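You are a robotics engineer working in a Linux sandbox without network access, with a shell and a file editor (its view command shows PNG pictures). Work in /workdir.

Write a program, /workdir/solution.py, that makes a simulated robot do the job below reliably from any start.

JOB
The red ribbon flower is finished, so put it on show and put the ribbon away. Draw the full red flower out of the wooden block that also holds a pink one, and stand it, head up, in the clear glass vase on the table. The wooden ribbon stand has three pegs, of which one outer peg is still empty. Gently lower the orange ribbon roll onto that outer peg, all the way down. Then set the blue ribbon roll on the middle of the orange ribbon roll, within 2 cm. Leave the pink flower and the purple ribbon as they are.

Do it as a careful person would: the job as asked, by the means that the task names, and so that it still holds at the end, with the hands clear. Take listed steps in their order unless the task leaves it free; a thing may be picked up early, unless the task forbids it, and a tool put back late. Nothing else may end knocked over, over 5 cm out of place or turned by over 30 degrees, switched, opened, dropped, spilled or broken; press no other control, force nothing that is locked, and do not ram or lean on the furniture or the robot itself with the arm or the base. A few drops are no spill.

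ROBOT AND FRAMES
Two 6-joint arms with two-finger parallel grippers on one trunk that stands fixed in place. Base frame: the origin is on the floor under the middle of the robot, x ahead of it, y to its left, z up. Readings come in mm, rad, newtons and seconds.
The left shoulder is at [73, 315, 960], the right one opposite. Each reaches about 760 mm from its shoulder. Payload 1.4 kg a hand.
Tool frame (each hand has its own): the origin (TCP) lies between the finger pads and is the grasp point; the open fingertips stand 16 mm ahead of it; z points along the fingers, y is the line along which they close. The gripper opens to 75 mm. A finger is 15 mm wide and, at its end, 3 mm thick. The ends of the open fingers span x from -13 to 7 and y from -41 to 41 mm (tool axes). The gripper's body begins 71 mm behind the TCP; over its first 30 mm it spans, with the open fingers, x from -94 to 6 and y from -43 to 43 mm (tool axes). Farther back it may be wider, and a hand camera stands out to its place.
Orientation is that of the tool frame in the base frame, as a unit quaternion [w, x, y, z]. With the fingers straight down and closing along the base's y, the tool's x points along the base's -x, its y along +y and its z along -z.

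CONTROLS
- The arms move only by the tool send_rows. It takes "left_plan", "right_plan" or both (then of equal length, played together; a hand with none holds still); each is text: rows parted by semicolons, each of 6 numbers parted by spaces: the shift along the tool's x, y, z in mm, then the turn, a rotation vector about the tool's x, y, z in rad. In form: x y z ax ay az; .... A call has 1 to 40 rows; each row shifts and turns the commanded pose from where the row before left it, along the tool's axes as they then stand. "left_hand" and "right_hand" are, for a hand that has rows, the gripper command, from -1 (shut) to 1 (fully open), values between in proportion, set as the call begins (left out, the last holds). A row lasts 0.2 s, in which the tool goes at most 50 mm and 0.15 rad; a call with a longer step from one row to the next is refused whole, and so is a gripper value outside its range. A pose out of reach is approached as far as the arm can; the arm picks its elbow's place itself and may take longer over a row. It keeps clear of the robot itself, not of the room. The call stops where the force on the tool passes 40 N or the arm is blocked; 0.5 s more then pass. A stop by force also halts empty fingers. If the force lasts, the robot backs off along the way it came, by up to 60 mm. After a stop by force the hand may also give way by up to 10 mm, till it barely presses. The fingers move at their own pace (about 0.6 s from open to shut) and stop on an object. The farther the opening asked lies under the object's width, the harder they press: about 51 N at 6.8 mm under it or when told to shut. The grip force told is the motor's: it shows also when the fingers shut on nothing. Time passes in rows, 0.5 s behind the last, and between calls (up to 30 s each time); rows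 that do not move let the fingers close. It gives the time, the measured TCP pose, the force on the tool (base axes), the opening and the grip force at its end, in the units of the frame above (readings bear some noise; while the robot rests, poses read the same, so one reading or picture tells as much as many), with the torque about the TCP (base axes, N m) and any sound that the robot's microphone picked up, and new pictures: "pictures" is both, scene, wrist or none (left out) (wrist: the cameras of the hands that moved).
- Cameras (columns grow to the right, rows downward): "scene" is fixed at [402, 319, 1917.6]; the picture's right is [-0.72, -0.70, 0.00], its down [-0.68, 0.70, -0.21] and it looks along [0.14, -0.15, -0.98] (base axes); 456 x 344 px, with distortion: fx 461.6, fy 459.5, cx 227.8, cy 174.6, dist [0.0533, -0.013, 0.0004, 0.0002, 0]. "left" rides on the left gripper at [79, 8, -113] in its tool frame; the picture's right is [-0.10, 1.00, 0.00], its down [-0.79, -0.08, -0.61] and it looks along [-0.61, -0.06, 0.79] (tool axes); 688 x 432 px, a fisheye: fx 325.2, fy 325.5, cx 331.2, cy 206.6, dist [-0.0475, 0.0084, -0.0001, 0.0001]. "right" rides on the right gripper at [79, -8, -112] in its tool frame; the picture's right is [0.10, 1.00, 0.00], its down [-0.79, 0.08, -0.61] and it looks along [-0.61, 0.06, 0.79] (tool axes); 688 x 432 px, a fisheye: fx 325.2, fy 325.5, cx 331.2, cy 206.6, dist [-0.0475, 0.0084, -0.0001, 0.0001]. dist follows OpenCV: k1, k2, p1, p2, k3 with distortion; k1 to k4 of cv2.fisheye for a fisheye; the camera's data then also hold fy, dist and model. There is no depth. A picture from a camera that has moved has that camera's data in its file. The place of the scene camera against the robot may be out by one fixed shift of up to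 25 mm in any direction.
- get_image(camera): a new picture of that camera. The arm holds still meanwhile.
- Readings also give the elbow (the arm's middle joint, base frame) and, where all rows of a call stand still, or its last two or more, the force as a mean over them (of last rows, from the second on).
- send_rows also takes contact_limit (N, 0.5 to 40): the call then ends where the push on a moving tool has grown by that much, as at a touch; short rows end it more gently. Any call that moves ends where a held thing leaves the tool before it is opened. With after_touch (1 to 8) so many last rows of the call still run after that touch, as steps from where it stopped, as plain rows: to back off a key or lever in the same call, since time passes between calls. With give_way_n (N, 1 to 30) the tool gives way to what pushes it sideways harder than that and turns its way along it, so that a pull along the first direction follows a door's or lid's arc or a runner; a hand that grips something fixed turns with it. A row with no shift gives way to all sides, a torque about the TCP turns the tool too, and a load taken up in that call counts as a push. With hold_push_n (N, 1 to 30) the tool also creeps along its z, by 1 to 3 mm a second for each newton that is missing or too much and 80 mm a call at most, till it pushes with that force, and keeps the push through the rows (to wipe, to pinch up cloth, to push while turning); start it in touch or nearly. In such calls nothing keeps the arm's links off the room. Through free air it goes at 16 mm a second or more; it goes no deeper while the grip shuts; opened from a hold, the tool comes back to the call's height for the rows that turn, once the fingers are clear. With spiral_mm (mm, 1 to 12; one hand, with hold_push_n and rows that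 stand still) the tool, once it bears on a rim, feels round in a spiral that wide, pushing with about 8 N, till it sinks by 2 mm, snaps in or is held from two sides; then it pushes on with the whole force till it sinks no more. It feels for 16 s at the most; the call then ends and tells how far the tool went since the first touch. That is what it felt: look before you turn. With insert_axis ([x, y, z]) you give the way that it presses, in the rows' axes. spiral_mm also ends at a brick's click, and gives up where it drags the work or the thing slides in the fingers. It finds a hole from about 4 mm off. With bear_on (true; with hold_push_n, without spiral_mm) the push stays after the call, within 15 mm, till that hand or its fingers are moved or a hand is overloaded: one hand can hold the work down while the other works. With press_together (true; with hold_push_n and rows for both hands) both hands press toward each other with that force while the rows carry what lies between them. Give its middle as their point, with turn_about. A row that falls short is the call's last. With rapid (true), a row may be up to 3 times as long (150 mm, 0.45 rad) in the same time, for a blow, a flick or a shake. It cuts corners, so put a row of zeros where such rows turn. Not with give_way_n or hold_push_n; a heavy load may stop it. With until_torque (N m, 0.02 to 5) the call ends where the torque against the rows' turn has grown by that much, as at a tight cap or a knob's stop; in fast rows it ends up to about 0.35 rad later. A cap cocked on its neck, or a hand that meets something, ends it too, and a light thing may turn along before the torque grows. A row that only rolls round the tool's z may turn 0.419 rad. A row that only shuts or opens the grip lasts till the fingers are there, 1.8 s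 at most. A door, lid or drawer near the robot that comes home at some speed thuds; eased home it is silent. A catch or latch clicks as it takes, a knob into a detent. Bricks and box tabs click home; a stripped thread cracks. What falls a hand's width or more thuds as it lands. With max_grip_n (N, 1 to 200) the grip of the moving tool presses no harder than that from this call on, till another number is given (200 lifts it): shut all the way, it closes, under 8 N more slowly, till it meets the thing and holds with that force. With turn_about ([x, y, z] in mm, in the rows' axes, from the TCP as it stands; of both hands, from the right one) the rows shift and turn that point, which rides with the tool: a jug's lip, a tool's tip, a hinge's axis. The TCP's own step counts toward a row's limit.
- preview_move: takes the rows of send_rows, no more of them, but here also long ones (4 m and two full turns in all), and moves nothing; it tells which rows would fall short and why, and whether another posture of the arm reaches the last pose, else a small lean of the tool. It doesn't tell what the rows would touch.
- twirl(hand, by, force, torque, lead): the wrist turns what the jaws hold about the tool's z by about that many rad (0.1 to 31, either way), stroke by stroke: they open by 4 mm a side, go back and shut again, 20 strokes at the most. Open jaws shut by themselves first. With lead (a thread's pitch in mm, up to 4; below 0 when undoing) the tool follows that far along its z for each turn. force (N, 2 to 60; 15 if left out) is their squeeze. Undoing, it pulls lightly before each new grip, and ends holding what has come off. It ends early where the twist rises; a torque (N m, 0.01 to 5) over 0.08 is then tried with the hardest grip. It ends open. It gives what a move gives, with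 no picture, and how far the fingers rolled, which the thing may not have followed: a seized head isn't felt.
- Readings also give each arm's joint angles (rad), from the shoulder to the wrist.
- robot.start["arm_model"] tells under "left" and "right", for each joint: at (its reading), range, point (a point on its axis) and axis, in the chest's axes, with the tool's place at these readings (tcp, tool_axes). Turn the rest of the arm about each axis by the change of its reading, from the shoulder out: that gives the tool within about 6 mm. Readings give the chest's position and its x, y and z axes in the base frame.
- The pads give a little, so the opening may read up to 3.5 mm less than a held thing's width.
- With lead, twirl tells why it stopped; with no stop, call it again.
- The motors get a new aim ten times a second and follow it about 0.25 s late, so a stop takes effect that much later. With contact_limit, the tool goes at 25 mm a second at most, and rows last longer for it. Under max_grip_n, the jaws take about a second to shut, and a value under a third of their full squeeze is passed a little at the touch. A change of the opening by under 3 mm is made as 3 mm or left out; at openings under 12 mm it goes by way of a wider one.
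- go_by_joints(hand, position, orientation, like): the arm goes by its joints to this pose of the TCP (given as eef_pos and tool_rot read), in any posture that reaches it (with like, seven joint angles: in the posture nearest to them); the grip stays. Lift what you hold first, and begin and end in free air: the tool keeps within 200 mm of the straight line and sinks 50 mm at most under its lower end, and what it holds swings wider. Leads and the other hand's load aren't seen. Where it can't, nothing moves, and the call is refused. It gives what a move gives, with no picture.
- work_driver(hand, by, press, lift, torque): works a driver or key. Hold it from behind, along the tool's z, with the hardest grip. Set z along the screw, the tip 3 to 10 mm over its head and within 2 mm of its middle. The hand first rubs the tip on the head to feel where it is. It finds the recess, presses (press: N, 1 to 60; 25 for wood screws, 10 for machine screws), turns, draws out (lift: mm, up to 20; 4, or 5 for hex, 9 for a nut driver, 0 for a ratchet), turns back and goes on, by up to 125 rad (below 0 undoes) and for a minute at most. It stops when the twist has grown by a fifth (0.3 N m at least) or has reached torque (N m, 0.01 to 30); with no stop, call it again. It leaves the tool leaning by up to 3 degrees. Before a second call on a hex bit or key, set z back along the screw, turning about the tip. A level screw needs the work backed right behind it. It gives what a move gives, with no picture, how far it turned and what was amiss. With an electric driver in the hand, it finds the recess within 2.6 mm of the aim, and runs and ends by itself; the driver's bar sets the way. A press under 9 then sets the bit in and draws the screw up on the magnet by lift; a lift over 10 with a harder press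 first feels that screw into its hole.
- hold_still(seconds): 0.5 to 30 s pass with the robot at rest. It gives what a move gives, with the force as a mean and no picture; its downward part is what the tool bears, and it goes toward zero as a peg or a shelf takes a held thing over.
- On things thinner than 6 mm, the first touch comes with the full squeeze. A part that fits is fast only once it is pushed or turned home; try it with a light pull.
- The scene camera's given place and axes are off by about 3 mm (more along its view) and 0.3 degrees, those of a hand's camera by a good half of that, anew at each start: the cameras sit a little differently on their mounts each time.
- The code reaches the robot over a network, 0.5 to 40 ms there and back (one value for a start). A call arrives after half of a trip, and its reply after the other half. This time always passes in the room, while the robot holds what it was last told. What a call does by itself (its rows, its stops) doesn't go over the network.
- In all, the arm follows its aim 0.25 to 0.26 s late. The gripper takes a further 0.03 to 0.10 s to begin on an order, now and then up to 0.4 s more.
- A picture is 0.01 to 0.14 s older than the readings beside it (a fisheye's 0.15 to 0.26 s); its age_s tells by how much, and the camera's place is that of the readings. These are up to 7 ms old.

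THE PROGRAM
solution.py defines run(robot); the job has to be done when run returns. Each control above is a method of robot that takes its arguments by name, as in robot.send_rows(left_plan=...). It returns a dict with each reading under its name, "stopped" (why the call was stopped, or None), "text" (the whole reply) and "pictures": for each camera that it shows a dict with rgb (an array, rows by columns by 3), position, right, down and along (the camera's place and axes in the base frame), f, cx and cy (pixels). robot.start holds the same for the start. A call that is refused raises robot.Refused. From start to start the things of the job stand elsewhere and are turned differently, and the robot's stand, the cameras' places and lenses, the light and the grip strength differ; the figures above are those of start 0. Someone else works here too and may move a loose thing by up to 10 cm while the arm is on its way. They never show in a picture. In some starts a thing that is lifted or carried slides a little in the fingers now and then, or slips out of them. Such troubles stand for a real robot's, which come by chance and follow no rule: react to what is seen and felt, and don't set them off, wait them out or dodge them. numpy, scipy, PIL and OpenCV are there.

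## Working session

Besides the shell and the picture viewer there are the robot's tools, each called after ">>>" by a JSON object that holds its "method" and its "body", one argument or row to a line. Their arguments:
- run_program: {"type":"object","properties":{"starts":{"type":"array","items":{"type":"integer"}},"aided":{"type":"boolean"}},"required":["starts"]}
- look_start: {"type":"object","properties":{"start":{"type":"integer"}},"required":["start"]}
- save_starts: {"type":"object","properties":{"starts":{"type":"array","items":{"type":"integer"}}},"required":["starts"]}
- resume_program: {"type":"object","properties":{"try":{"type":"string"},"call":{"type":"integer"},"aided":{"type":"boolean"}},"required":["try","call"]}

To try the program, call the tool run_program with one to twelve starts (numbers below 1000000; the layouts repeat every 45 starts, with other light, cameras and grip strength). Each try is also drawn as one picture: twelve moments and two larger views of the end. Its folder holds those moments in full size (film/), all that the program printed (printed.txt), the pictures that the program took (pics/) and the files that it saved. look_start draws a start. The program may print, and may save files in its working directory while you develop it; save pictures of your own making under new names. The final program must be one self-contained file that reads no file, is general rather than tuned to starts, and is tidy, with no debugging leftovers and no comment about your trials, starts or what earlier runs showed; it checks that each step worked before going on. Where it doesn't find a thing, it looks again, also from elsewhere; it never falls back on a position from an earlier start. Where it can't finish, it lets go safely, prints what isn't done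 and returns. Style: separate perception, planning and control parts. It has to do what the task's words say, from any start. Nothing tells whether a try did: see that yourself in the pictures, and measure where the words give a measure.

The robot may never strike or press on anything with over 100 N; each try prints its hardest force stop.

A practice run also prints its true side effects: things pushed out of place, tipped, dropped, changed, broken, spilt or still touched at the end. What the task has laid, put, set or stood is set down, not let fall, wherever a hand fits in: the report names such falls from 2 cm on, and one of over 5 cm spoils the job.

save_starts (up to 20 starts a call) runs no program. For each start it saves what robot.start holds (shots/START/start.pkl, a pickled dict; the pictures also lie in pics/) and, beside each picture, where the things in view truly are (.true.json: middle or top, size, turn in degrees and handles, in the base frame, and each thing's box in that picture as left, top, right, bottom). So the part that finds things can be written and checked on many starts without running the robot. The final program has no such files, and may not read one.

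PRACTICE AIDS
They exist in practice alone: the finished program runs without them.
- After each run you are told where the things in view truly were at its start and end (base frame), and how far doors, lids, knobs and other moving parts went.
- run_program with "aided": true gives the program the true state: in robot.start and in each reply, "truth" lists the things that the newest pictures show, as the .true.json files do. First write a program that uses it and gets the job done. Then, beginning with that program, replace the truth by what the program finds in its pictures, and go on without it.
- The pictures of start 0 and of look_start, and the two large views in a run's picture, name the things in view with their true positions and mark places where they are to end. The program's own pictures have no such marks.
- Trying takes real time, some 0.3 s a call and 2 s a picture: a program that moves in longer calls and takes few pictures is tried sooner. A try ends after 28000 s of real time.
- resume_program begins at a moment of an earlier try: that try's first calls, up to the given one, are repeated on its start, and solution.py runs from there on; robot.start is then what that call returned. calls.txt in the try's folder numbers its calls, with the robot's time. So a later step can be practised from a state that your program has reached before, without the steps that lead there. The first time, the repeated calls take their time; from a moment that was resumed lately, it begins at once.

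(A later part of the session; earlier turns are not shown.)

```bash
cd /workdir; cat src/30_control.py; cat dev/lg.sh dev/hooks.py dev/build.sh
```

```text
# ----------------------------------------------------------------------------
# Control: one arm, its gripper and its camera
# ----------------------------------------------------------------------------

ROWS_PER_CALL = 36
STILL_ROW = "0 0 0 0 0 0"
TRAVEL, CAREFUL, SLOW = 36.0, 14.0, 5.0
HOP_HEIGHT = 20.0

# How far the joints' offsets may be out at first, and how far they seem to drift between two pictures.
OFFSET_SPREAD = np.diag(np.radians([1.0, 1.0, 1.0, 3.5, 3.5, 3.5]) ** 2)
OFFSET_DRIFT = np.diag(np.radians([0.15, 0.2, 0.2, 0.3, 0.3, 0.3]) ** 2)


class Hand:
    """An arm.  Its soft joints trail the commanded pose, and the true tool lies a little off the read one."""

    def __init__(self, robot, side):
        self.robot, self.side, self.reply = robot, side, robot.start
        self.arm = self.read_arm = offset_arm(side, np.zeros(6))
        self.spread = OFFSET_SPREAD
        self.command = self._read_pose()
        self.opening = FULL_OPENING
        self.holding, self.load = None, NO_LOAD

    def _read_pose(self):
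        w, x, y, z = self.reply[self.side + "_tool_rot"]
        return Pose(np.array(self.reply[self.side + "_eef_pos"], float), Rotation.from_quat([x, y, z, w]).as_matrix())

    @property
    def pose(self):
        return same_readings(self._read_pose(), self.read_arm, self.arm)

    @property
    def aim(self):
        return same_readings(self.command, self.read_arm, self.arm)

    @property
    def lag(self):
        """How far the tool stands over its commanded height."""
        return self.pose.at[2] - self.aim.at[2]

    @property
    def width(self):
        return self.reply[self.side + "_gripper_width"]

    def _row(self, pose):
        """The row that brings the command to this pose, rounded as the robot rounds it."""
        step = relative(same_readings(pose, self.arm, self.read_arm), self.command)
        shift, by = np.round(step.at, 1), np.round(turn_vector(step.axes), 3)
        self.command = carried(Pose(shift, turn(by)), self.command)
        return " ".join(f"{value:.3f}" for value in (*shift, *by))

    def _send(self, poses, still, **options):
        rows, commands = [], [self.command]
        for pose in poses:
            rows.append(self._row(pose))
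            commands.append(self.command)
        try:
            self.reply = self.robot.send_rows(**{self.side + "_plan": ";".join(rows + [STILL_ROW] * still)}, **options)
        except self.robot.Refused as refusal:
            self.command = commands[0]
            raise Trouble(f"the {self.side} arm refused a move: {refusal}") from refusal
        read, out_of_reach = self._read_pose(), "out of reach" in self.reply["text"]
        if out_of_reach:
            self.command = read
        elif self.reply["stopped"]:
            on_the_way = [Pose(*pose) for ends in zip(commands, commands[1:]) for pose in zip(*straight(*ends, 0.5))]
            self.command = min(commands + on_the_way, key=lambda command: np.linalg.norm(command.at - read.at))
        return not (self.reply["stopped"] or out_of_reach)

    def follow(self, path, **options):
        """Command these poses, a row each; False if the arm stopped short."""
        poses = [Pose(*pose) for pose in zip(*path)]
        return all(self._send(poses[first:first + ROWS_PER_CALL], first + ROWS_PER_CALL >= len(poses), **options)
                   for first in range(0, len(poses), ROWS_PER_CALL))

    def nudge(self, shift, by=np.zeros(3), step=CAREFUL, **options):
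        """Shift and turn the command, in the base's axes."""
        return self.follow(straight(self.aim, Pose(self.aim.at + shift, turn(by) @ self.aim.axes), step), **options)

    def hop(self, shift, by):
        """Nudge by way of a loop from above, which leaves the joints' friction the same each time."""
        start, axes = self.aim, turn(by) @ self.aim.axes
        top = start.at + shift + UP * HOP_HEIGHT
        aside = top + heading(bearing(self.arm, top) + 0.75 * np.pi) * 12
        corners = [start] + [Pose(at, axes) for at in (at_height(start.at, top[2]), aside, top, start.at + shift)]
        return self.follow(joined(straight(*ends, step) for ends, step in zip(zip(corners, corners[1:]), (7, 5, 4, 3))))

    def settle(self, goal, tolerance, **options):
        """Lead the command on till the tool itself is at the goal; its height may be out by twice as much."""
        for gain in (1, 0.9, 0.7, 0.7, 0.6, 0.6, 0.5, 0.5, 0.5):
            shift, by = goal.at - self.pose.at, turn_vector(goal.axes @ self.pose.axes.T)
            if np.linalg.norm(shift * [1, 1, 0.5]) < tolerance and np.linalg.norm(by) < 0.015 * tolerance:
                return True
            if not self.nudge(gain * shift, gain * by, **options):
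                break
        return False

    def grip(self, opening, force=200):
        self.opening = opening
        self._send([], 5, max_grip_n=force, **{self.side + "_hand": 2 * opening / FULL_OPENING - 1})

    def release(self, opening):
        self.grip(opening)
        self.holding, self.load = None, NO_LOAD

    def look(self):
        """A new picture, with its camera where it truly is."""
        view = View(self.robot.get_image(camera=self.side)["pictures"][self.side])
        view.origin, view.axes = carried(relative(Pose(view.origin, view.axes), self._read_pose()), self.pose)
        return view

    def level(self, view, seen, doubt, facing=None):
        """Learn the joints' offsets from a thing that stands upright on the table; the view and the thing follow.

        doubt tells how far the picture may be out in the thing's lean, and facing where its x axis is known to point.
        """
        before, read, first = self.pose, self._read_pose(), self.arm.offsets
        if facing is not None and facing @ seen.axes[:, 0] < np.cos(0.17):
            facing = None

        def misses(offsets):
            thing = carried(relative(seen, before), same_readings(read, self.read_arm, offset_arm(self.side, offsets)))
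            turned = 0 if facing is None else np.cross(facing, thing.axes[:, 0])[2]
            return np.r_[thing.axes[:2, 2] / doubt, (thing.at[2] - TABLE_Z) / 3, turned / 0.012]

        offsets, spread = first, self.spread + OFFSET_DRIFT
        for _ in range(2):
            miss = misses(offsets)
            slopes = np.stack([misses(offsets + step) - miss for step in np.eye(6) * 1e-4], 1) * 1e4
            gain = spread @ slopes.T @ np.linalg.inv(slopes @ spread @ slopes.T + np.eye(len(miss)))
            offsets = first - gain @ (miss + slopes @ (first - offsets))
        self.arm, self.spread = offset_arm(self.side, offsets), spread - gain @ slopes @ spread
        view.origin, view.axes = carried(relative(Pose(view.origin, view.axes), before), self.pose)
        return carried(relative(seen, before), self.pose)


#!/bin/bash
# lg.sh run from_pattern nlines [skip]
sed -n "/$2/,\$p" /workdir/runs/$1/calls.log | grep -v -e IMG | tail -n +${4:-1} | head -$3 | cut -c1-${W:-140}
import sol,numpy as np,traceback
from wrap import Logged
np.set_printoptions(precision=1,suppress=True,linewidth=200)
def install(say):
    D=np.degrees
    def show(x):
        if isinstance(x,sol.Fit): return 'at %s lean %s yaw %.0f sup %.2f'%(x.at,D(x.axes[:2,2]),D(np.arctan2(*x.axes[1::-1,0])),x.support)
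        if isinstance(x,sol.Pose): return '%s yaw %.0f'%(x.at,D(np.arctan2(*x.axes[1::-1,0])))
        if isinstance(x,dict): return ' '.join(k+show(v) for k,v in x.items())
        return str(x)
    def wrap(o,n,pre=False):
        f=getattr(o,n)
        def g(*a,**k):
            if pre: say('==',n,*[x for x in a if isinstance(x,(str,tuple)) and not isinstance(x,sol.Pose)])
            r=f(*a,**k)
            if not pre: say(n,show(r))
            return r
        setattr(o,n,g)
    for n in 'survey fit_near fit_held_roll fit_roll find_stem find_glass find_head_over_vase rests_on_peg plan_flower plan_roll'.split(): wrap(sol,n)
    for n in 'draw_flower locate_rim stand_flower locate_stand pick_roll'.split(): wrap(sol,n,True)
    for n in 'come_over_peg line_up slide_down lift_off'.split(): wrap(sol.Threading,n,True)
    m=sol.Threading.measure
    def measure(s,*a):
        r=m(s,*a);sh,by=s.errors();say('M h %.1f'%(s.height-sol.PEG_TOP),'shift',sh[:2],'by',D(by)[:2],'lag',s.hand.pose.at-s.hand.aim.at,'held',s.held.at);return r
    sol.Threading.measure=measure
    lv=sol.Hand.level
    def level(s,*a):
        r=lv(s,*a);say('offs',D(s.arm.offsets));return r
    sol.Hand.level=level
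    ti=sol.Trouble.__init__
    def init(s,*a): say('TROUBLE',*a);Exception.__init__(s,*a)
    sol.Trouble.__init__=init
def run(robot):
    r=Logged(robot);install(r.say);import faults;faults.install(sol,r);sol.run(r)
#!/bin/bash
cd /workdir && cat src/[0-9]*.py > dev/sol.py
```

```bash
cd /workdir; W=170 dev/lg.sh 028_start90 'plan_roll' 230
```

```text
   > plan_roll ('left', np.float64(0.9424777960769379))
   > == locate_stand orange
38 l 30 [575.3, 64.4, 892.2] Fz 1.1 w 20.2 t 82.7 
   > fit_near at [678.1 119.  757.9] lean [0.5 0.5] yaw 90 sup 0.89
   > offs [-0.7 -0.5 -0.3 -3.5  3.5  4.1]
   > == pick_roll orange
40 l 5 [575.4, 64.7, 890.5] Fz 0.63 w 74.7 t 86.7 
41 l 9 [530.7, -13.7, 850.9] Fz 0.0 w 74.7 t 89.1 
   > fit_roll at [576.7 -70.  760.9] lean [-0.8  1.3] yaw -20 sup 0.93
   > offs [-0.9 -0.5 -0.3 -3.2  3.7  3.9]
43 l 5 [567.3, -48.5, 833.8] Fz 1.6 w 74.7 t 91.6 
   > fit_roll at [579.4 -65.5 759.6] lean [-0.8  0.7] yaw -18 sup 0.84
   > offs [-1.  -0.6 -0.2 -3.   3.7  3.8]
45 l 6 [573.7, -48.2, 791.3] Fz 1.6 w 74.7 t 93.6 
46 l 2 [578.7, -50.0, 798.1] Fz 1.4 w 74.7 t 94.5 
   > fit_roll at [579.2 -65.3 760. ] lean [-0.3  0.3] yaw -15 sup 0.76
   > offs [-1.  -0.7 -0.2 -2.9  3.8  3.8]
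48 l 4 [578.1, -50.6, 778.7] Fz 1.3 w 74.7 t 96.1 
   > fit_roll at [578.8 -66.1 759.5] lean [-0.2  0.1] yaw -15 sup 0.63
   > offs [-1.  -0.7 -0.2 -2.8  3.8  3.8]
50 l 3 [578.9, -51.9, 766.1] Fz 3.5 w 74.7 t 97.5 
51 l 2 [582.0, -54.4, 769.6] Fz 0.9 w 74.7 t 98.4 
52 l 2 [579.2, -52.6, 766.0] Fz 1.2 w 74.7 t 99.4 
53 l 5 [580.2, -52.9, 766.6] Fz 0.4 w 54.1 t 105.7 
54 l 8 [575.9, -50.7, 803.5] Fz -1.6 w 54.1 t 107.9 
   > fit_held_roll at [574.  -61.3 797.4] lean [ 2.  -0.7] yaw -14 sup 0.62
   > == come_over_peg
56 l 11 [680.8, 41.4, 890.3] Fz 1.1 w 54.1 t 112.8 
   > fit_near at [683.  123.4 761.4] lean [-0.3 -0.2] yaw 90 sup 0.92
   > offs [-1.  -0.7 -0.1 -2.8  3.7  3.6]
   > fit_held_roll at [675.   33.4 885.6] lean [0.5 0.6] yaw 9 sup 0.63
   > M h 30.5 shift [7.2 4.4] by [ 0.7 -0.6] lag [-2.9 -2.5  7.9] held [16.   0.9  8.8]
   > == line_up (0, 0)
58 l 17 [690.0, 48.5, 866.6] Fz 1.0 w 54.1 t 118.7 
   > fit_near at [682.1 120.8 760.3] lean [ 0.1 -0.1] yaw 90 sup 0.93
   > offs [-1.  -0.6 -0.1 -2.9  3.7  3.6]
   > fit_held_roll at [684.2  40.8 862. ] lean [0.4 0.7] yaw 10 sup 0.63
   > M h 7.0 shift [-2.5 -5.3] by [ 0.7 -0.4] lag [0.2 0.5 8.8] held [16.3  1.3  8.6]
60 l 17 [688.4, 44.0, 868.9] Fz 1.9 w 54.1 t 123.3 
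   > fit_near at [681.4 120.8 760.3] lean [-0. -0.] yaw 90 sup 0.95
   > offs [-1.  -0.6 -0.1 -2.9  3.6  3.6]
   > fit_held_roll at [682.8  36.2 864.4] lean [-0.2  0.6] yaw 9 sup 0.63
   > M h 9.6 shift [-1.9 -0.5] by [0.7 0.2] lag [ 0.6  0.8 12.2] held [16.1  1.3  8.7]
62 l 18 [686.2, 43.7, 862.1] Fz 0.9 w 54.1 t 128.1 
   > fit_near at [680.7 120.6 760. ] lean [0.1 0. ] yaw 90 sup 0.92
   > offs [-1.  -0.6 -0.1 -3.   3.7  3.6]
   > fit_held_roll at [681.   35.5 857.4] lean [0.3 0.5] yaw 9 sup 0.67
   > M h 2.6 shift [-0.7  0. ] by [ 0.4 -0.3] lag [0.4 0.9 8.8] held [15.9  1.1  9.2]
   > == slide_down (0, 0)
64 l 4 [687.3, 43.4, 858.7] Fz 1.0 w 54.3 t 130.0 
   > fit_near at [680.5 121.  759.9] lean [ 0. -0.] yaw 90 sup 0.92
   > offs [-1.  -0.6 -0.1 -3.   3.7  3.6]
   > fit_held_roll at [687.9  31.7 856.1] lean [-6.4  1.6] yaw 27 sup 0.76
   > M h 1.5 shift [-7.9  4.2] by [1.6 6.4] lag [ 1.8  0.6 11.6] held [10.7 -0.2 13.4]
66 l 4 [687.1, 43.6, 858.8] Fz 1.1 w 54.1 t 133.7 
   > fit_near at [680.9 120.8 760. ] lean [0.1 0. ] yaw 90 sup 0.92
   > offs [-1.  -0.6 -0.2 -3.   3.7  3.6]
   > fit_held_roll at [687.3  31.8 856. ] lean [-4.8  1.1] yaw 27 sup 0.70
   > M h 1.2 shift [-6.9  3.9] by [1.1 4.8] lag [ 5.7 -1.4 17.4] held [10.7 -0.4 13.3]
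   > == lift_off
68 l 6 [678.3, 47.1, 863.3] Fz -2.1 w 54.1 t 136.0 
   > fit_near at [664.3 129.  766.4] lean [ 3.  -1.3] yaw 87 sup 0.25
   > fit_held_roll at [677.5  35.9 858.9] lean [-0.7 -0.1] yaw 27 sup 0.73
   > M h 4.1 shift [ 2.8 -0.2] by [-0.1  0.8] lag [ -2.7   2.1 -13.7] held [11.2 -0.3 13.3]
   > == line_up (0, 0)
70 l 19 [682.5, 45.0, 904.0] Fz 1.4 w 54.3 t 139.1 ['left hand out of reach, approached as far as the arm can: row 3 (row 3: the arm is stretched; short by 7.0 mm and 0.0
   > fit_near at [695.2 114.9 768.2] lean [-3.3  1.5] yaw 89 sup 0.69
   > offs [-1.  -0.3  0.3 -1.6  3.7  3.7]
   > fit_held_roll at [684.8  36.2 892.4] lean [-2.1  0.3] yaw 27 sup 0.76
   > M h 36.0 shift [ 3.6 -0.7] by [-0.3  0.7] lag [0. 0. 0.] held [11.3  0.1 13.4]
72 l 17 [680.4, 45.6, 860.7] Fz -0.6 w 54.3 t 143.5 
   > fit_near at [681.7 123.6 754.4] lean [ 1.9 -0.8] yaw 89 sup 0.89
   > offs [-1.  -0.5  0.  -2.3  3.6  3.7]
   > fit_held_roll at [680.9  35.4 853.8] lean [-1.3  0.3] yaw 26 sup 0.82
   > M h 1.2 shift [1.5 0.5] by [0.6 2. ] lag [ -5.1   1.2 -13.7] held [11.1 -0.2 13. ]
74 l 19 [676.8, 46.6, 852.7] Fz -1.3 w 54.3 t 145.3 ['left hand out of reach, approached as far as the arm can: row 3 (row 3: the arm is stretched; short by 8.0 mm and 0.
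   > fit_near at [673.  125.1 745.6] lean [ 2.7 -1.1] yaw 89 sup 0.91
   > offs [-1.  -1.3 -0.3 -3.1  3.7  3.7]
   > fit_held_roll at [675.6  34.8 854. ] lean [-0.9  0.3] yaw 27 sup 0.86
   > M h 7.3 shift [-0.4  1.2] by [0.8 1.7] lag [0. 0. 0.] held [11.   0.1 12.6]
76 l 18 [674.9, 47.6, 864.5] Fz -0.6 w 54.3 t 147.1 ['left hand out of reach, approached as far as the arm can: row 2 (row 2: the arm is stretched; short by 7.0 mm and 0.
   > fit_near at [681.5 118.9 766.6] lean [-0.1  0. ] yaw 89 sup 0.86
   > offs [-1.  -0.9 -0.4 -3.2  3.6  3.6]
   > fit_held_roll at [672.4  36.2 862.6] lean [-0.9  1. ] yaw 27 sup 0.48
   > M h 3.1 shift [ 7.5 -2.1] by [1. 1.] lag [0. 0. 0.] held [12.4 -0.1 12.8]
78 l 18 [673.9, 48.0, 889.6] Fz 1.4 w 54.3 t 150.6 ['left hand out of reach, approached as far as the arm can: row 3 (row 3: the arm is stretched; short by 7.0 mm and 0.0
   > fit_near at [682.7 118.6 768.2] lean [-1.2  0.6] yaw 89 sup 0.96
   > offs [-1.  -0.5 -0.2 -2.8  3.7  3.6]
   > fit_held_roll at [672.1  38.  884.9] lean [-0.5  0.1] yaw 27 sup 0.49
   > M h 25.5 shift [ 7.7 -2.2] by [-0.2  0.1] lag [0. 0. 0.] held [11.6  0.2 12. ]
80 l 15 [678.1, 50.8, 887.4] Fz 0.2 w 54.3 t 154.9 ['left hand out of reach, approached as far as the arm can: row 5 (row 5: the arm is stretched; short by 3.0 mm and 0.0
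   > fit_near at [684.6 121.9 767.2] lean [-0.8  0.4] yaw 89 sup 0.94
   > offs [-1.  -0.1 -0.1 -2.6  3.7  3.6]
   > fit_held_roll at [672.5  42.9 876.5] lean [18.4 -7.1] yaw 45 sup 0.64
   > M h 17.4 shift [10.2 -4.6] by [ -7.2 -18.6] lag [0. 0. 0.] held [17.   0.3 10.4]
82 l 22 [689.3, 48.8, 878.3] Fz 0.8 w 54.1 t 161.8 
   > fit_near at [681.8 120.8 755.7] lean [ 0.4 -0.5] yaw 92 sup 0.80
   > offs [-1.  -0.3 -0.1 -2.8  3.7  3.4]
   > fit_held_roll at [687.9  38.5 873.7] lean [-9.7  5.2] yaw 60 sup 0.73
   > M h 21.8 shift [-2.6 -4.1] by [5.4 9.8] lag [0.1 2.7 4.5] held [14.6  0.3 11.1]
84 l 20 [686.6, 45.2, 866.3] Fz 1.8 w 54.1 t 168.7 
   > fit_near at [682.5 119.2 757.9] lean [ 0.4 -0.1] yaw 91 sup 0.93
   > offs [-1.  -0.4 -0.2 -2.9  3.8  3.4]
   > fit_held_roll at [682.8  35.8 861.4] lean [-3.   0.9] yaw 61 sup 0.75
   > M h 7.7 shift [ 2.1 -2.1] by [0.9 3.1] lag [0.8 2.3 7.3] held [15.1  0.4 10.4]
   > == slide_down (0, 0)
86 l 4 [687.6, 44.7, 858.2] Fz 0.1 w 54.1 t 170.6 
   > fit_near at [683.2 118.5 759.1] lean [0.2 0. ] yaw 91 sup 0.90
   > offs [-1.  -0.5 -0.2 -3.   3.8  3.5]
   > fit_held_roll at [682.9  35.6 854.1] lean [-2.   0.3] yaw 61 sup 0.71
   > M h -0.3 shift [ 2.5 -2.1] by [0.3 2.1] lag [1.  2.7 5. ] held [15.2  0.5  9.4]
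88 l 4 [690.2, 43.5, 858.3] Fz 1.4 w 54.4 t 172.4 
   > fit_near at [684.1 118.2 759.5] lean [ 0.1 -0. ] yaw 92 sup 0.92
   > offs [-1.  -0.5 -0.2 -3.   3.8  3.5]
   > fit_held_roll at [685.   34.8 854.2] lean [-1.6 -0.6] yaw 61 sup 0.69
   > M h -0.2 shift [ 1.6 -1.6] by [-0.5  1.6] lag [ 2.3  2.5 11.1] held [15.6  0.9  9.1]
   > == lift_off
90 l 6 [686.0, 44.1, 869.7] Fz -1.8 w 54.3 t 174.5 
   > fit_near at [686.1 116.9 761. ] lean [-0.   0.1] yaw 92 sup 0.94
   > offs [-1.  -0.4 -0.2 -3.   3.9  3.5]
   > fit_held_roll at [680.2  36.  864.9] lean [ 0.5 -1.1] yaw 61 sup 0.71
   > M h 9.4 shift [ 8.3 -3.9] by [-1.2 -0.5] lag [ -1.7   3.1 -14.2] held [15.7  1.2  8.9]
   > == line_up (-1.7, 0)
92 l 17 [690.5, 43.5, 903.2] Fz 0.5 w 54.1 t 179.0 ['left hand out of reach, approached as far as the arm can: row 9 (row 9: the arm is stretched; short by 5.0 mm and 0.0
   > fit_near at [684.6 120.  755.4] lean [-0.6  0.3] yaw 91 sup 0.42
   > offs [-1.  -0.7 -0.  -2.7  3.8  3.6]
   > fit_held_roll at [690.3  32.5 899.3] lean [-5.8  1.4] yaw 44 sup 0.71
   > M h 48.6 shift [-5.4  3.5] by [1.3 5.4] lag [0. 0. 0.] held [11.8 -0.2 13.3]
94 l 20 [687.6, 44.7, 890.9] Fz 1.1 w 54.1 t 182.0 ['left hand out of reach, approached as far as the arm can: row 3 (row 3: the arm is stretched; short by 6.0 mm and 0.0
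   > fit_near at [688.2 119.1 764.3] lean [-0.5  0.1] yaw 92 sup 0.97
   > offs [-1.  -0.5  0.  -2.6  3.8  3.5]
   > fit_held_roll at [684.4  35.4 882.8] lean [16. -7.] yaw 61 sup 0.63
   > M h 25.6 shift [ 5.3 -0.8] by [ -7.  -16.2] lag [0. 0. 0.] held [15.5 -0.1 11.6]
96 l 22 [692.4, 42.6, 875.3] Fz 0.5 w 54.1 t 188.2 
   > fit_near at [684.8 120.3 757.2] lean [ 0.4 -0.3] yaw 92 sup 0.88
   > offs [-1.  -0.6 -0.  -2.8  3.8  3.4]
   > fit_held_roll at [691.3  31.2 870.8] lean [3.5 0.1] yaw 61 sup 0.65
   > M h 17.8 shift [-3.4  3.2] by [ 0.3 -3.4] lag [-0.2 -1.3  5.7] held [15.8 -0.5 11.9]
98 l 18 [688.8, 48.3, 860.2] Fz 1.5 w 54.1 t 192.9 
   > fit_near at [684.3 118.9 758.3] lean [ 0.1 -0.1] yaw 92 sup 0.92
   > offs [-1.  -0.7  0.  -2.9  3.8  3.4]
   > fit_held_roll at [688.4  37.4 856.9] lean [ 0.7 -0. ] yaw 61 sup 0.64
   > M h 3.4 shift [-0.7 -3.8] by [ 0.1 -0.7] lag [0.4 1.2 2.7] held [15.7 -0.2 12. ]
100 l 19 [687.3, 45.5, 865.3] Fz 1.9 w 54.1 t 197.9 
   > fit_near at [684.6 118.7 758.6] lean [-0.1 -0. ] yaw 92 sup 1.00
   > offs [-1.  -0.8  0.1 -2.9  3.8  3.4]
   > fit_held_roll at [686.8  34.4 862. ] lean [ 0.7 -0.1] yaw 61 sup 0.64
   > M h 8.5 shift [ 0.9 -0.7] by [-0.1 -0.8] lag [0.8 1.4 5.3] held [16.  -0.4 12.1]
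   > == slide_down (-1.7, 0)
102 l 4 [687.3, 45.2, 858.9] Fz 0.9 w 54.1 t 199.8 
   > fit_near at [684.6 119.2 758.4] lean [ 0.1 -0.1] yaw 92 sup 0.96
   > offs [-1.  -0.9  0.1 -2.9  3.7  3.4]
   > fit_held_roll at [687.2  33.8 855.9] lean [0.  1.7] yaw 61 sup 0.62
   > M h 2.3 shift [-0.2  0.2] by [ 1.7 -0.1] lag [1.3 1.1 4.9] held [16.2 -0.5 12.6]
104 l 4 [686.6, 45.1, 854.2] Fz 0.7 w 54.1 t 203.1 
   > fit_near at [684.9 118.3 759.6] lean [0. 0.] yaw 92 sup 0.93
   > offs [-1.  -0.9  0.1 -2.9  3.7  3.4]
   > fit_held_roll at [686.7  33.5 852.1] lean [0.3 0.2] yaw 61 sup 0.64
   > M h -2.3 shift [ 1.1 -0.1] by [ 0.2 -0.3] lag [1.5 0.7 6.2] held [15.4 -0.6 12.5]
106 l 4 [688.1, 44.3, 853.7] Fz 2.9 w 54.3 t 205.0 
   > fit_near at [685.1 118.7 759.3] lean [-0. -0.] yaw 92 sup 0.90
   > offs [-1.  -0.9  0.1 -3.   3.7  3.4]
   > fit_held_roll at [688.1  32.9 851.3] lean [-0.6  1. ] yaw 61 sup 0.63
   > M h -2.7 shift [-0.3  0.9] by [1.  0.5] lag [ 3.1 -0.3 11.8] held [16.1 -0.5 12.5]
108 l 4 [689.3, 44.1, 852.3] Fz 2.7 w 54.1 t 207.0 
   > fit_near at [685.  119.1 759.3] lean [ 0. -0.] yaw 92 sup 0.92
   > offs [-1.  -1.   0.2 -3.   3.7  3.4]
   > fit_held_roll at [689.4  32.6 850.5] lean [-1.3  0.9] yaw 61 sup 0.67
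   > M h -3.7 shift [-1.4  1.4] by [0.9 1.3] lag [ 5.1 -1.1 16.5] held [16.  -0.4 12.3]
   > == lift_off
110 l 6 [680.1, 46.8, 855.2] Fz -2.0 w 54.1 t 209.3 
   > fit_near at [680.3 120.8 760.6] lean [-0.1  0.1] yaw 90 sup 0.90
   > offs [-1.  -0.9  0.2 -2.9  3.7  3.4]
   > fit_held_roll at [679.6  36.6 853.4] lean [-11.9   5.6] yaw 44 sup 0.73
   > M h -1.6 shift [ 0.6 -0.5] by [ 5.6 11.9] lag [ -3.5   1.6 -20.9] held [14.9  0.3 11.4]
   > == line_up (1.7, 0)
112 l 20 [685.5, 45.9, 891.7] Fz 2.3 w 54.1 t 216.2 
   > fit_near at [679.7 121.2 760.4] lean [0.1 0. ] yaw 90 sup 0.65
   > offs [-1.1 -0.9  0.2 -3.   3.8  3.4]
   > fit_held_roll at [682.6  37.  888.3] lean [-4.7  1.8] yaw 43 sup 0.69
   > M h 33.1 shift [-2.7 -0.8] by [1.8 4.8] lag [0.8 1.2 7.1] held [15.5  0.6 10.6]
114 l 17 [683.1, 45.2, 864.4] Fz 1.1 w 54.1 t 220.7 
   > fit_near at [680.4 120.6 760.9] lean [0. 0.] yaw 90 sup 0.95
   > offs [-1.1 -0.8  0.2 -3.   3.8  3.4]
   > fit_held_roll at [679.6  36.6 860.2] lean [-0.9  0.4] yaw 43 sup 0.63
   > M h 4.8 shift [ 0.7 -0.9] by [0.3 1. ] lag [0.4 1.2 6.3] held [15.7  0.7 10.3]
116 l 19 [685.2, 44.1, 865.0] Fz 1.3 w 54.1 t 225.5 
   > fit_near at [679.2 121.2 758.7] lean [ 0.2 -0.1] yaw 90 sup 0.91
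   > offs [-1.1 -0.9  0.2 -3.1  3.8  3.4]
   > fit_held_roll at [681.3  35.1 861.8] lean [-1.1  0.5] yaw 43 sup 0.60
   > M h 7.8 shift [-2.   0.8] by [0.5 1.1] lag [0.5 1.4 5.8] held [15.6  0.5 10. ]
   > == slide_down (1.7, 0)
118 l 4 [685.6, 43.6, 861.4] Fz 2.0 w 54.1 t 229.2 
   > fit_near at [680.5 120.5 761. ] lean [-0.2  0.1] yaw 90 sup 0.93
   > offs [-1.1 -0.9  0.2 -3.1  3.8  3.4]
   > fit_held_roll at [681.9  35.  857.3] lean [-1.5  0.3] yaw 43 sup 0.65
   > M h 2.0 shift [-1.7  0.8] by [0.3 1.4] lag [1.2 0.7 8.2] held [16.   0.8 10.1]
120 l 4 [687.2, 43.2, 858.7] Fz 2.6 w 54.1 t 230.8 
   > fit_near at [680.6 120.6 760.5] lean [-0.  0.] yaw 90 sup 0.93
   > offs [-1.1 -0.8  0.2 -3.1  3.8  3.4]
   > fit_held_roll at [683.1  34.5 855.1] lean [-2.2  0.3] yaw 43 sup 0.70
   > M h 0.0 shift [-2.3  1.1] by [0.3 2.2] lag [ 2.7  0.3 11.6] held [15.8  0.5  9.4]
122 l 4 [689.2, 42.9, 858.3] Fz 2.5 w 54.3 t 232.6 
   > fit_near at [680.9 120.8 760.1] lean [0.1 0. ] yaw 90 sup 0.93
   > offs [-1.1 -0.8  0.2 -3.1  3.9  3.4]
   > fit_held_roll at [683.8  34.8 855.1] lean [-2.5  0. ] yaw 43 sup 0.75
   > M h 0.1 shift [-2.5  1. ] by [0.  2.6] lag [ 5.  -0.4 17.3] held [16.3  0.8  8.2]
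   > == lift_off
124 l 6 [682.9, 45.6, 865.3] Fz -1.3 w 54.1 t 234.8 
   > fit_near at [682.3 119.9 761. ] lean [-0.1  0.1] yaw 90 sup 0.94
   > offs [-1.1 -0.8  0.2 -3.1  3.9  3.4]
   > fit_held_roll at [677.8  37.6 860.8] lean [ 0.5 -1.2] yaw 43 sup 0.62
   > M h 5.4 shift [ 4.8 -2.5] by [-1.2 -0.5] lag [ -0.8   2.3 -12.1] held [16.2  0.8  8.9]
   > == line_up (-3.4, 0)
126 l 18 [685.6, 43.5, 883.7] Fz 0.5 w 54.1 t 240.9 
   > fit_near at [681.7 119.7 760.7] lean [-0.  -0.1] yaw 90 sup 0.95
   > offs [-1.1 -0.7  0.2 -3.1  3.9  3.4]
   > fit_held_roll at [680.7  35.2 879.5] lean [-0.9 -0.1] yaw 43 sup 0.67
   > M h 24.4 shift [ 1.4 -0.6] by [-0.1  0.9] lag [0.2 1.5 5.8] held [15.7  0.7  9. ]
128 l 16 [684.5, 42.7, 865.8] Fz 1.6 w 54.1 t 245.0 
   > fit_near at [680.9 120.1 760.1] lean [ 0.1 -0. ] yaw 90 sup 0.94
   > offs [-1.1 -0.7  0.2 -3.2  3.9  3.4]
   > fit_held_roll at [680.2  34.5 861.2] lean [-1.2  0.3] yaw 43 sup 0.64
   > M h 6.3 shift [1.2 0.5] by [0.3 1.3] lag [0.8 0.2 6.3] held [16.   1.2  9.7]
130 l 18 [682.4, 45.1, 865.7] Fz 2.4 w 54.1 t 249.6 
   > fit_near at [680.7 120.2 760. ] lean [ 0.1 -0. ] yaw 90 sup 0.95
   > offs [-1.1 -0.7  0.2 -3.2  3.9  3.4]
   > fit_held_roll at [678.5  36.6 861.5] lean [-1.1  0.3] yaw 43 sup 0.68
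   > M h 6.6 shift [ 2.8 -1.5] by [0.3 1.2] lag [0.5 1.3 6.4] held [15.5  1.  10. ]
   > == slide_down (-3.4, 0)
```

```bash
cd /workdir; cat dev/slides.py dev/t_plan.py dev/bias.py dev/ov.py dev/q2.py; OMP_NUM_THREADS=1 python dev/slides.py $(ls runs | grep 028) 2>&1 | cut -c1-200
```

```text
import sys,re
for run in sys.argv[1:]:
    seq=None;last=None
    for l in open(f'/workdir/runs/{run}/calls.log'):
        if ' M h' in l:
            h=float(l.split()[3]);lag=float(re.search(r'lag \[(.*?)\]',l)[1].split()[2]);last=h,lag
            if seq is not None: seq.append(last)
        elif '==' in l or 'TROUBLE' in l or 'survey' in l:
            if seq: print(run,' '.join('%.0f/%.0f'%(h,g-seq[0][1]) for h,g in seq[:7]),'...',len(seq),'%.0f'%seq[-1][0])
            seq=[last] if 'slide_down' in l else None
    if seq: print(run,' '.join('%.0f/%.0f'%(h,g-seq[0][1]) for h,g in seq[:7]),'...',len(seq),'%.0f'%seq[-1][0])
from util import *
from truth import layout
def things(s):
    T=layout(s);T['stand']=Pose(T['stand'],turn(UP*np.pi/2));T['block']=Pose(T['block'],np.eye(3));return T
ARMS={h:Arm(SHOULDERS[h],np.zeros(6)) for h in SHOULDERS}
def job(s):
    D=np.degrees
    T=things(s);side=plan_flower(ARMS,T);a=plan_stem_grip(ARMS[side],T);b=plan_vase_entry(ARMS[side],a.tilt-VASE_LEAN,T)
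    txt='%2d %s stem %3.0f@%4.0f t%2.0f s%3.0f vase %3.0f@%4.0f'%(s,side[0],a[0],*D(a[1:]),b[0],D(b[1]));T['red']=T['vase']+heading(b[1])*60;ts=[]
    for n in('orange','blue'):
        side,t=plan_roll(ARMS,n,T);a=plan_roll_grip(ARMS[side],t,n,T);b=plan_threading(ARMS[side],t,n,T);ts.append(round(D(t)))
        txt+=' | %s t%2.0f grip %3.0f@%4.0f peg %3.0f@%4.0f'%(side[0],D(t),a[0],D(a[1]),b[0],D(b[1]));del T[n]
    return txt,ts
if __name__=='__main__':
    from multiprocessing import Pool
    R=Pool(2).map(job,range(45))
    for t,ts in R:
        if max(ts)>=46: print(t)
    print(sorted(t[1][0] for t in R))
"""measured shift against the true one, in the tool's level axes"""
import sys,re; sys.path.insert(0,'/workdir/dev')
from util import *
from wrap import load
from fr import rp
for run in sys.argv[1:]:
    C=load('/workdir/runs/'+run);n=0;off=(0,0);name=None;rows={}
    for l in open(f'/workdir/runs/{run}/calls.log'):
        if l[0].isdigit(): n=int(l.split()[0])
        if '== pick_roll' in l: name=l.split()[-1]
        if ' M h' in l:
            h=float(l.split()[3]);sh=np.array(re.search(r'shift \[(.*?)\]',l)[1].split(),float);T=C[n][2]['truth']
            peg=[t for t in T if 'peg' in t['name']];st=[t for t in T if t['name']=='ribbon stand'];roll=[t for t in T if t['name']=='ribbon roll' and t['centre'][2]>800]
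            if not roll or not(peg or st): continue
            roll=max(roll,key=lambda t:t['centre'][2])
            if peg: p=np.array(peg[0]['top'][:2])
            else: p=np.array(st[0]['centre'][:2])+heading(np.radians(st[0]['yaw']))[:2]*85
            P=rp(C[n-1][2],C[n][1]['camera']);left=P.axes[:2,1];ahead=np.array([left[1],-left[0]])
            d=(p-np.array(roll['centre'][:2]))-sh
            rows.setdefault(name,[]).append([h,d@ahead,d@left,roll['centre'][2]-12.3-TABLE_Z-PEG_TOP-h])
    for name,r in rows.items():
        r=np.array(r);a=r[(r[:,0]>-3)&(r[:,0]<12)];b=r[r[:,0]<-8]
        print(run,name,'top',len(a),a[:,1:].mean(0).round(1) if len(a) else '','sd',a[:,1:].std(0).round(1) if len(a) else '','below',b[:,1:].mean(0).round(1) if len(b) else '')
"""overlay of the logged roll fit"""
import sys,re; sys.path.insert(0,'/workdir/dev')
from util import *
from wrap import load
from fr import rp
from t_plan import things
def held_cases(run):
    C=load('/workdir/runs/'+run);n=0;out=[];name=None
    for l in open(f'/workdir/runs/{run}/calls.log'):
        if l[0].isdigit(): n=int(l.split()[0])
        if '== pick_roll' in l: name=l.split()[-1]
        if 'fit_roll' in l or 'fit_held_roll' in l: yaw=float(re.search(r'yaw (\S+)',l)[1])
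        if ' M h' in l:
            held=np.array(re.search(r'held \[(.*?)\]',l)[1].split(),float);out.append((n,name,held,yaw,float(l.split()[3])))
    return C,out
def refit(C,case):
    n,name,held,yaw,h=case;cam=C[n][1]['camera'];v=View(C[n][2]['pictures'][cam]);P=rp(C[n-1][2],cam)
    st=[t for t in C[n][2]['truth'] if t['name']=='ribbon stand'][0]
    S=Pose(at_height(st['centre'],TABLE_Z),turn(UP*np.radians(st['yaw']+180)))
    f=fit_near(v,S,lambda e:stand_outline(e,rolls_under(name)),12)
    v.origin,v.axes=carried(relative(Pose(v.origin,v.axes),f),S);P=carried(relative(P,f),S);f=Fit(*S,f.support)
    r=fit_held_roll(v,name,Pose(P.at+P.axes@held,turn(UP*np.radians(yaw))),P.axes[:,1])
    return v,P,f,r
if __name__=='__main__':
    ims=[]
    for run,ks in eval(sys.argv[1]):
        C,cases=held_cases(run)
        for k in ks:
            v,P,f,r=refit(C,cases[k]);name=cases[k][1]
            print(run,cases[k][0],name,'roll',r.at,lean(r),r.support,'stand',f.support,[t['centre'] for t in C[cases[k][0]][2]['truth'] if t['name']=='ribbon roll' and t['centre'][2]>800])
            ims.append(draw(v,[(r,lambda e:roll_outline(e,name,True)),(f,lambda e:stand_outline(e,rolls_under(name)))],(r.at+UP*0,220),3))
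    mont(ims,2)
import sys; sys.path.insert(0,'/workdir/dev')
from util import *
from wrap import load
ims=[]
for run,ns in eval(sys.argv[1]):
    C=load('/workdir/runs/'+run)
    for n in ns:
        name,k,r=C[n];im=r['pictures'][k['camera']]['rgb'][::-1,::-1,::-1]
        im=np.ascontiguousarray(im[20:280,190:520]) if k['camera']!='scene' and len(sys.argv)<4 else np.ascontiguousarray(cv2.resize(im,(660,414)))
        if len(sys.argv)<4: im=cv2.resize(im,None,fx=1.3,fy=1.3,interpolation=cv2.INTER_CUBIC)
        cv2.putText(im,f'{run} {n}',(3,12),0,0.45,(0,255,255),1);ims.append(im)
mont(ims,int(sys.argv[2]))
028_start84 7/0 1/-0 -6/-0 -18/-0 -29/0 -42/-1 -54/-1 ... 11 -78
028_start84 5/0 -1/-0 -7/0 -20/-1 -31/-0 -43/1 -51/-0 ... 10 -52
028_start85 5/0 1/1 -6/1 -18/0 -31/-0 -42/-1 -56/-1 ... 10 -78
028_start85 7/0 1/1 -5/1 -17/0 -28/0 -42/-0 -52/-1 ... 12 -53
028_start86 5/0 0/1 -6/1 -17/2 -31/0 -41/2 -53/2 ... 10 -79
028_start86 6/0 -2/-2 -6/1 -13/5 -27/4 -40/3 -50/3 ... 9 -54
028_start87 6/0 2/2 -6/-1 -17/1 -30/0 -42/-1 -55/-1 ... 10 -78
028_start87 4/0 -0/1 -7/1 -18/2 -31/1 -42/1 -50/1 ... 11 -53
028_start88 4/0 1/2 0/8 ... 3 0
028_start88 7/0 1/-0 -3/2 -10/0 -22/1 -33/1 -46/0 ... 12 -78
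028_start88 6/0 1/1 -6/0 -16/2 -26/4 -38/4 -50/4 ... 12 -53
028_start89 6/0 -0/-0 -6/-0 -19/-1 -30/1 -42/0 -55/-0 ... 10 -78
028_start89 7/0 0/-1 -5/-0 -16/0 -29/-0 -41/-0 -51/-1 ... 8 -54
028_start90 3/0 2/3 1/9 ... 3 1
028_start90 8/0 -0/-2 -0/4 ... 3 -0
028_start90 8/0 2/-0 -2/1 -3/7 -4/11 ... 5 -4
028_start90 8/0 2/2 0/6 0/12 ... 4 0
028_start90 7/0 -1/-1 0/4 ... 3 0
028_start90 9/0 19/0 36/30 ... 3 36
028_start90 -2/0 13/0 -1/0 -1/0 0/11 ... 5 0
028_start90 35/0 21/0 19/0 33/0 31/0 25/0 14/0 ... 31 -32
028_start91 6/0 -0/-0 -6/-0 -17/1 -30/0 -42/0 -53/1 ... 10 -78
028_start91 5/0 0/2 -6/1 -18/0 -28/3 -42/1 -51/1 ... 11 -53
028_start92 6/0 2/2 -5/1 -17/1 -28/1 -40/1 -51/2 ... 10 -78
028_start92 7/0 -2/-1 -6/0 -18/1 -29/2 -41/2 -53/-0 ... 8 -53
028_start93 8/0 4/2 0/4 ... 3 0
028_start93 6/0 -0/-0 -6/0 -19/-0 -30/1 -42/0 -53/1 ... 10 -78
028_start93 6/0 1/2 0/6 ... 3 0
028_start93 7/0 1/0 -5/0 -17/1 -28/1 -41/0 -50/1 ... 9 -53
028_start94 6/0 1/1 -6/0 -17/-0 -29/1 -40/1 -53/1 ... 10 -78
028_start94 6/0 1/1 -6/0 -18/0 -30/0 -42/-0 -50/0 ... 10 -52
028_start95 6/0 -0/-1 -7/-2 -18/-1 -31/-1 -43/-1 -54/-1 ... 10 -78
028_start95 6/0 -0/-0 -6/-1 -18/-1 -29/-1 -42/-1 -51/-0 ... 10 -53
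```

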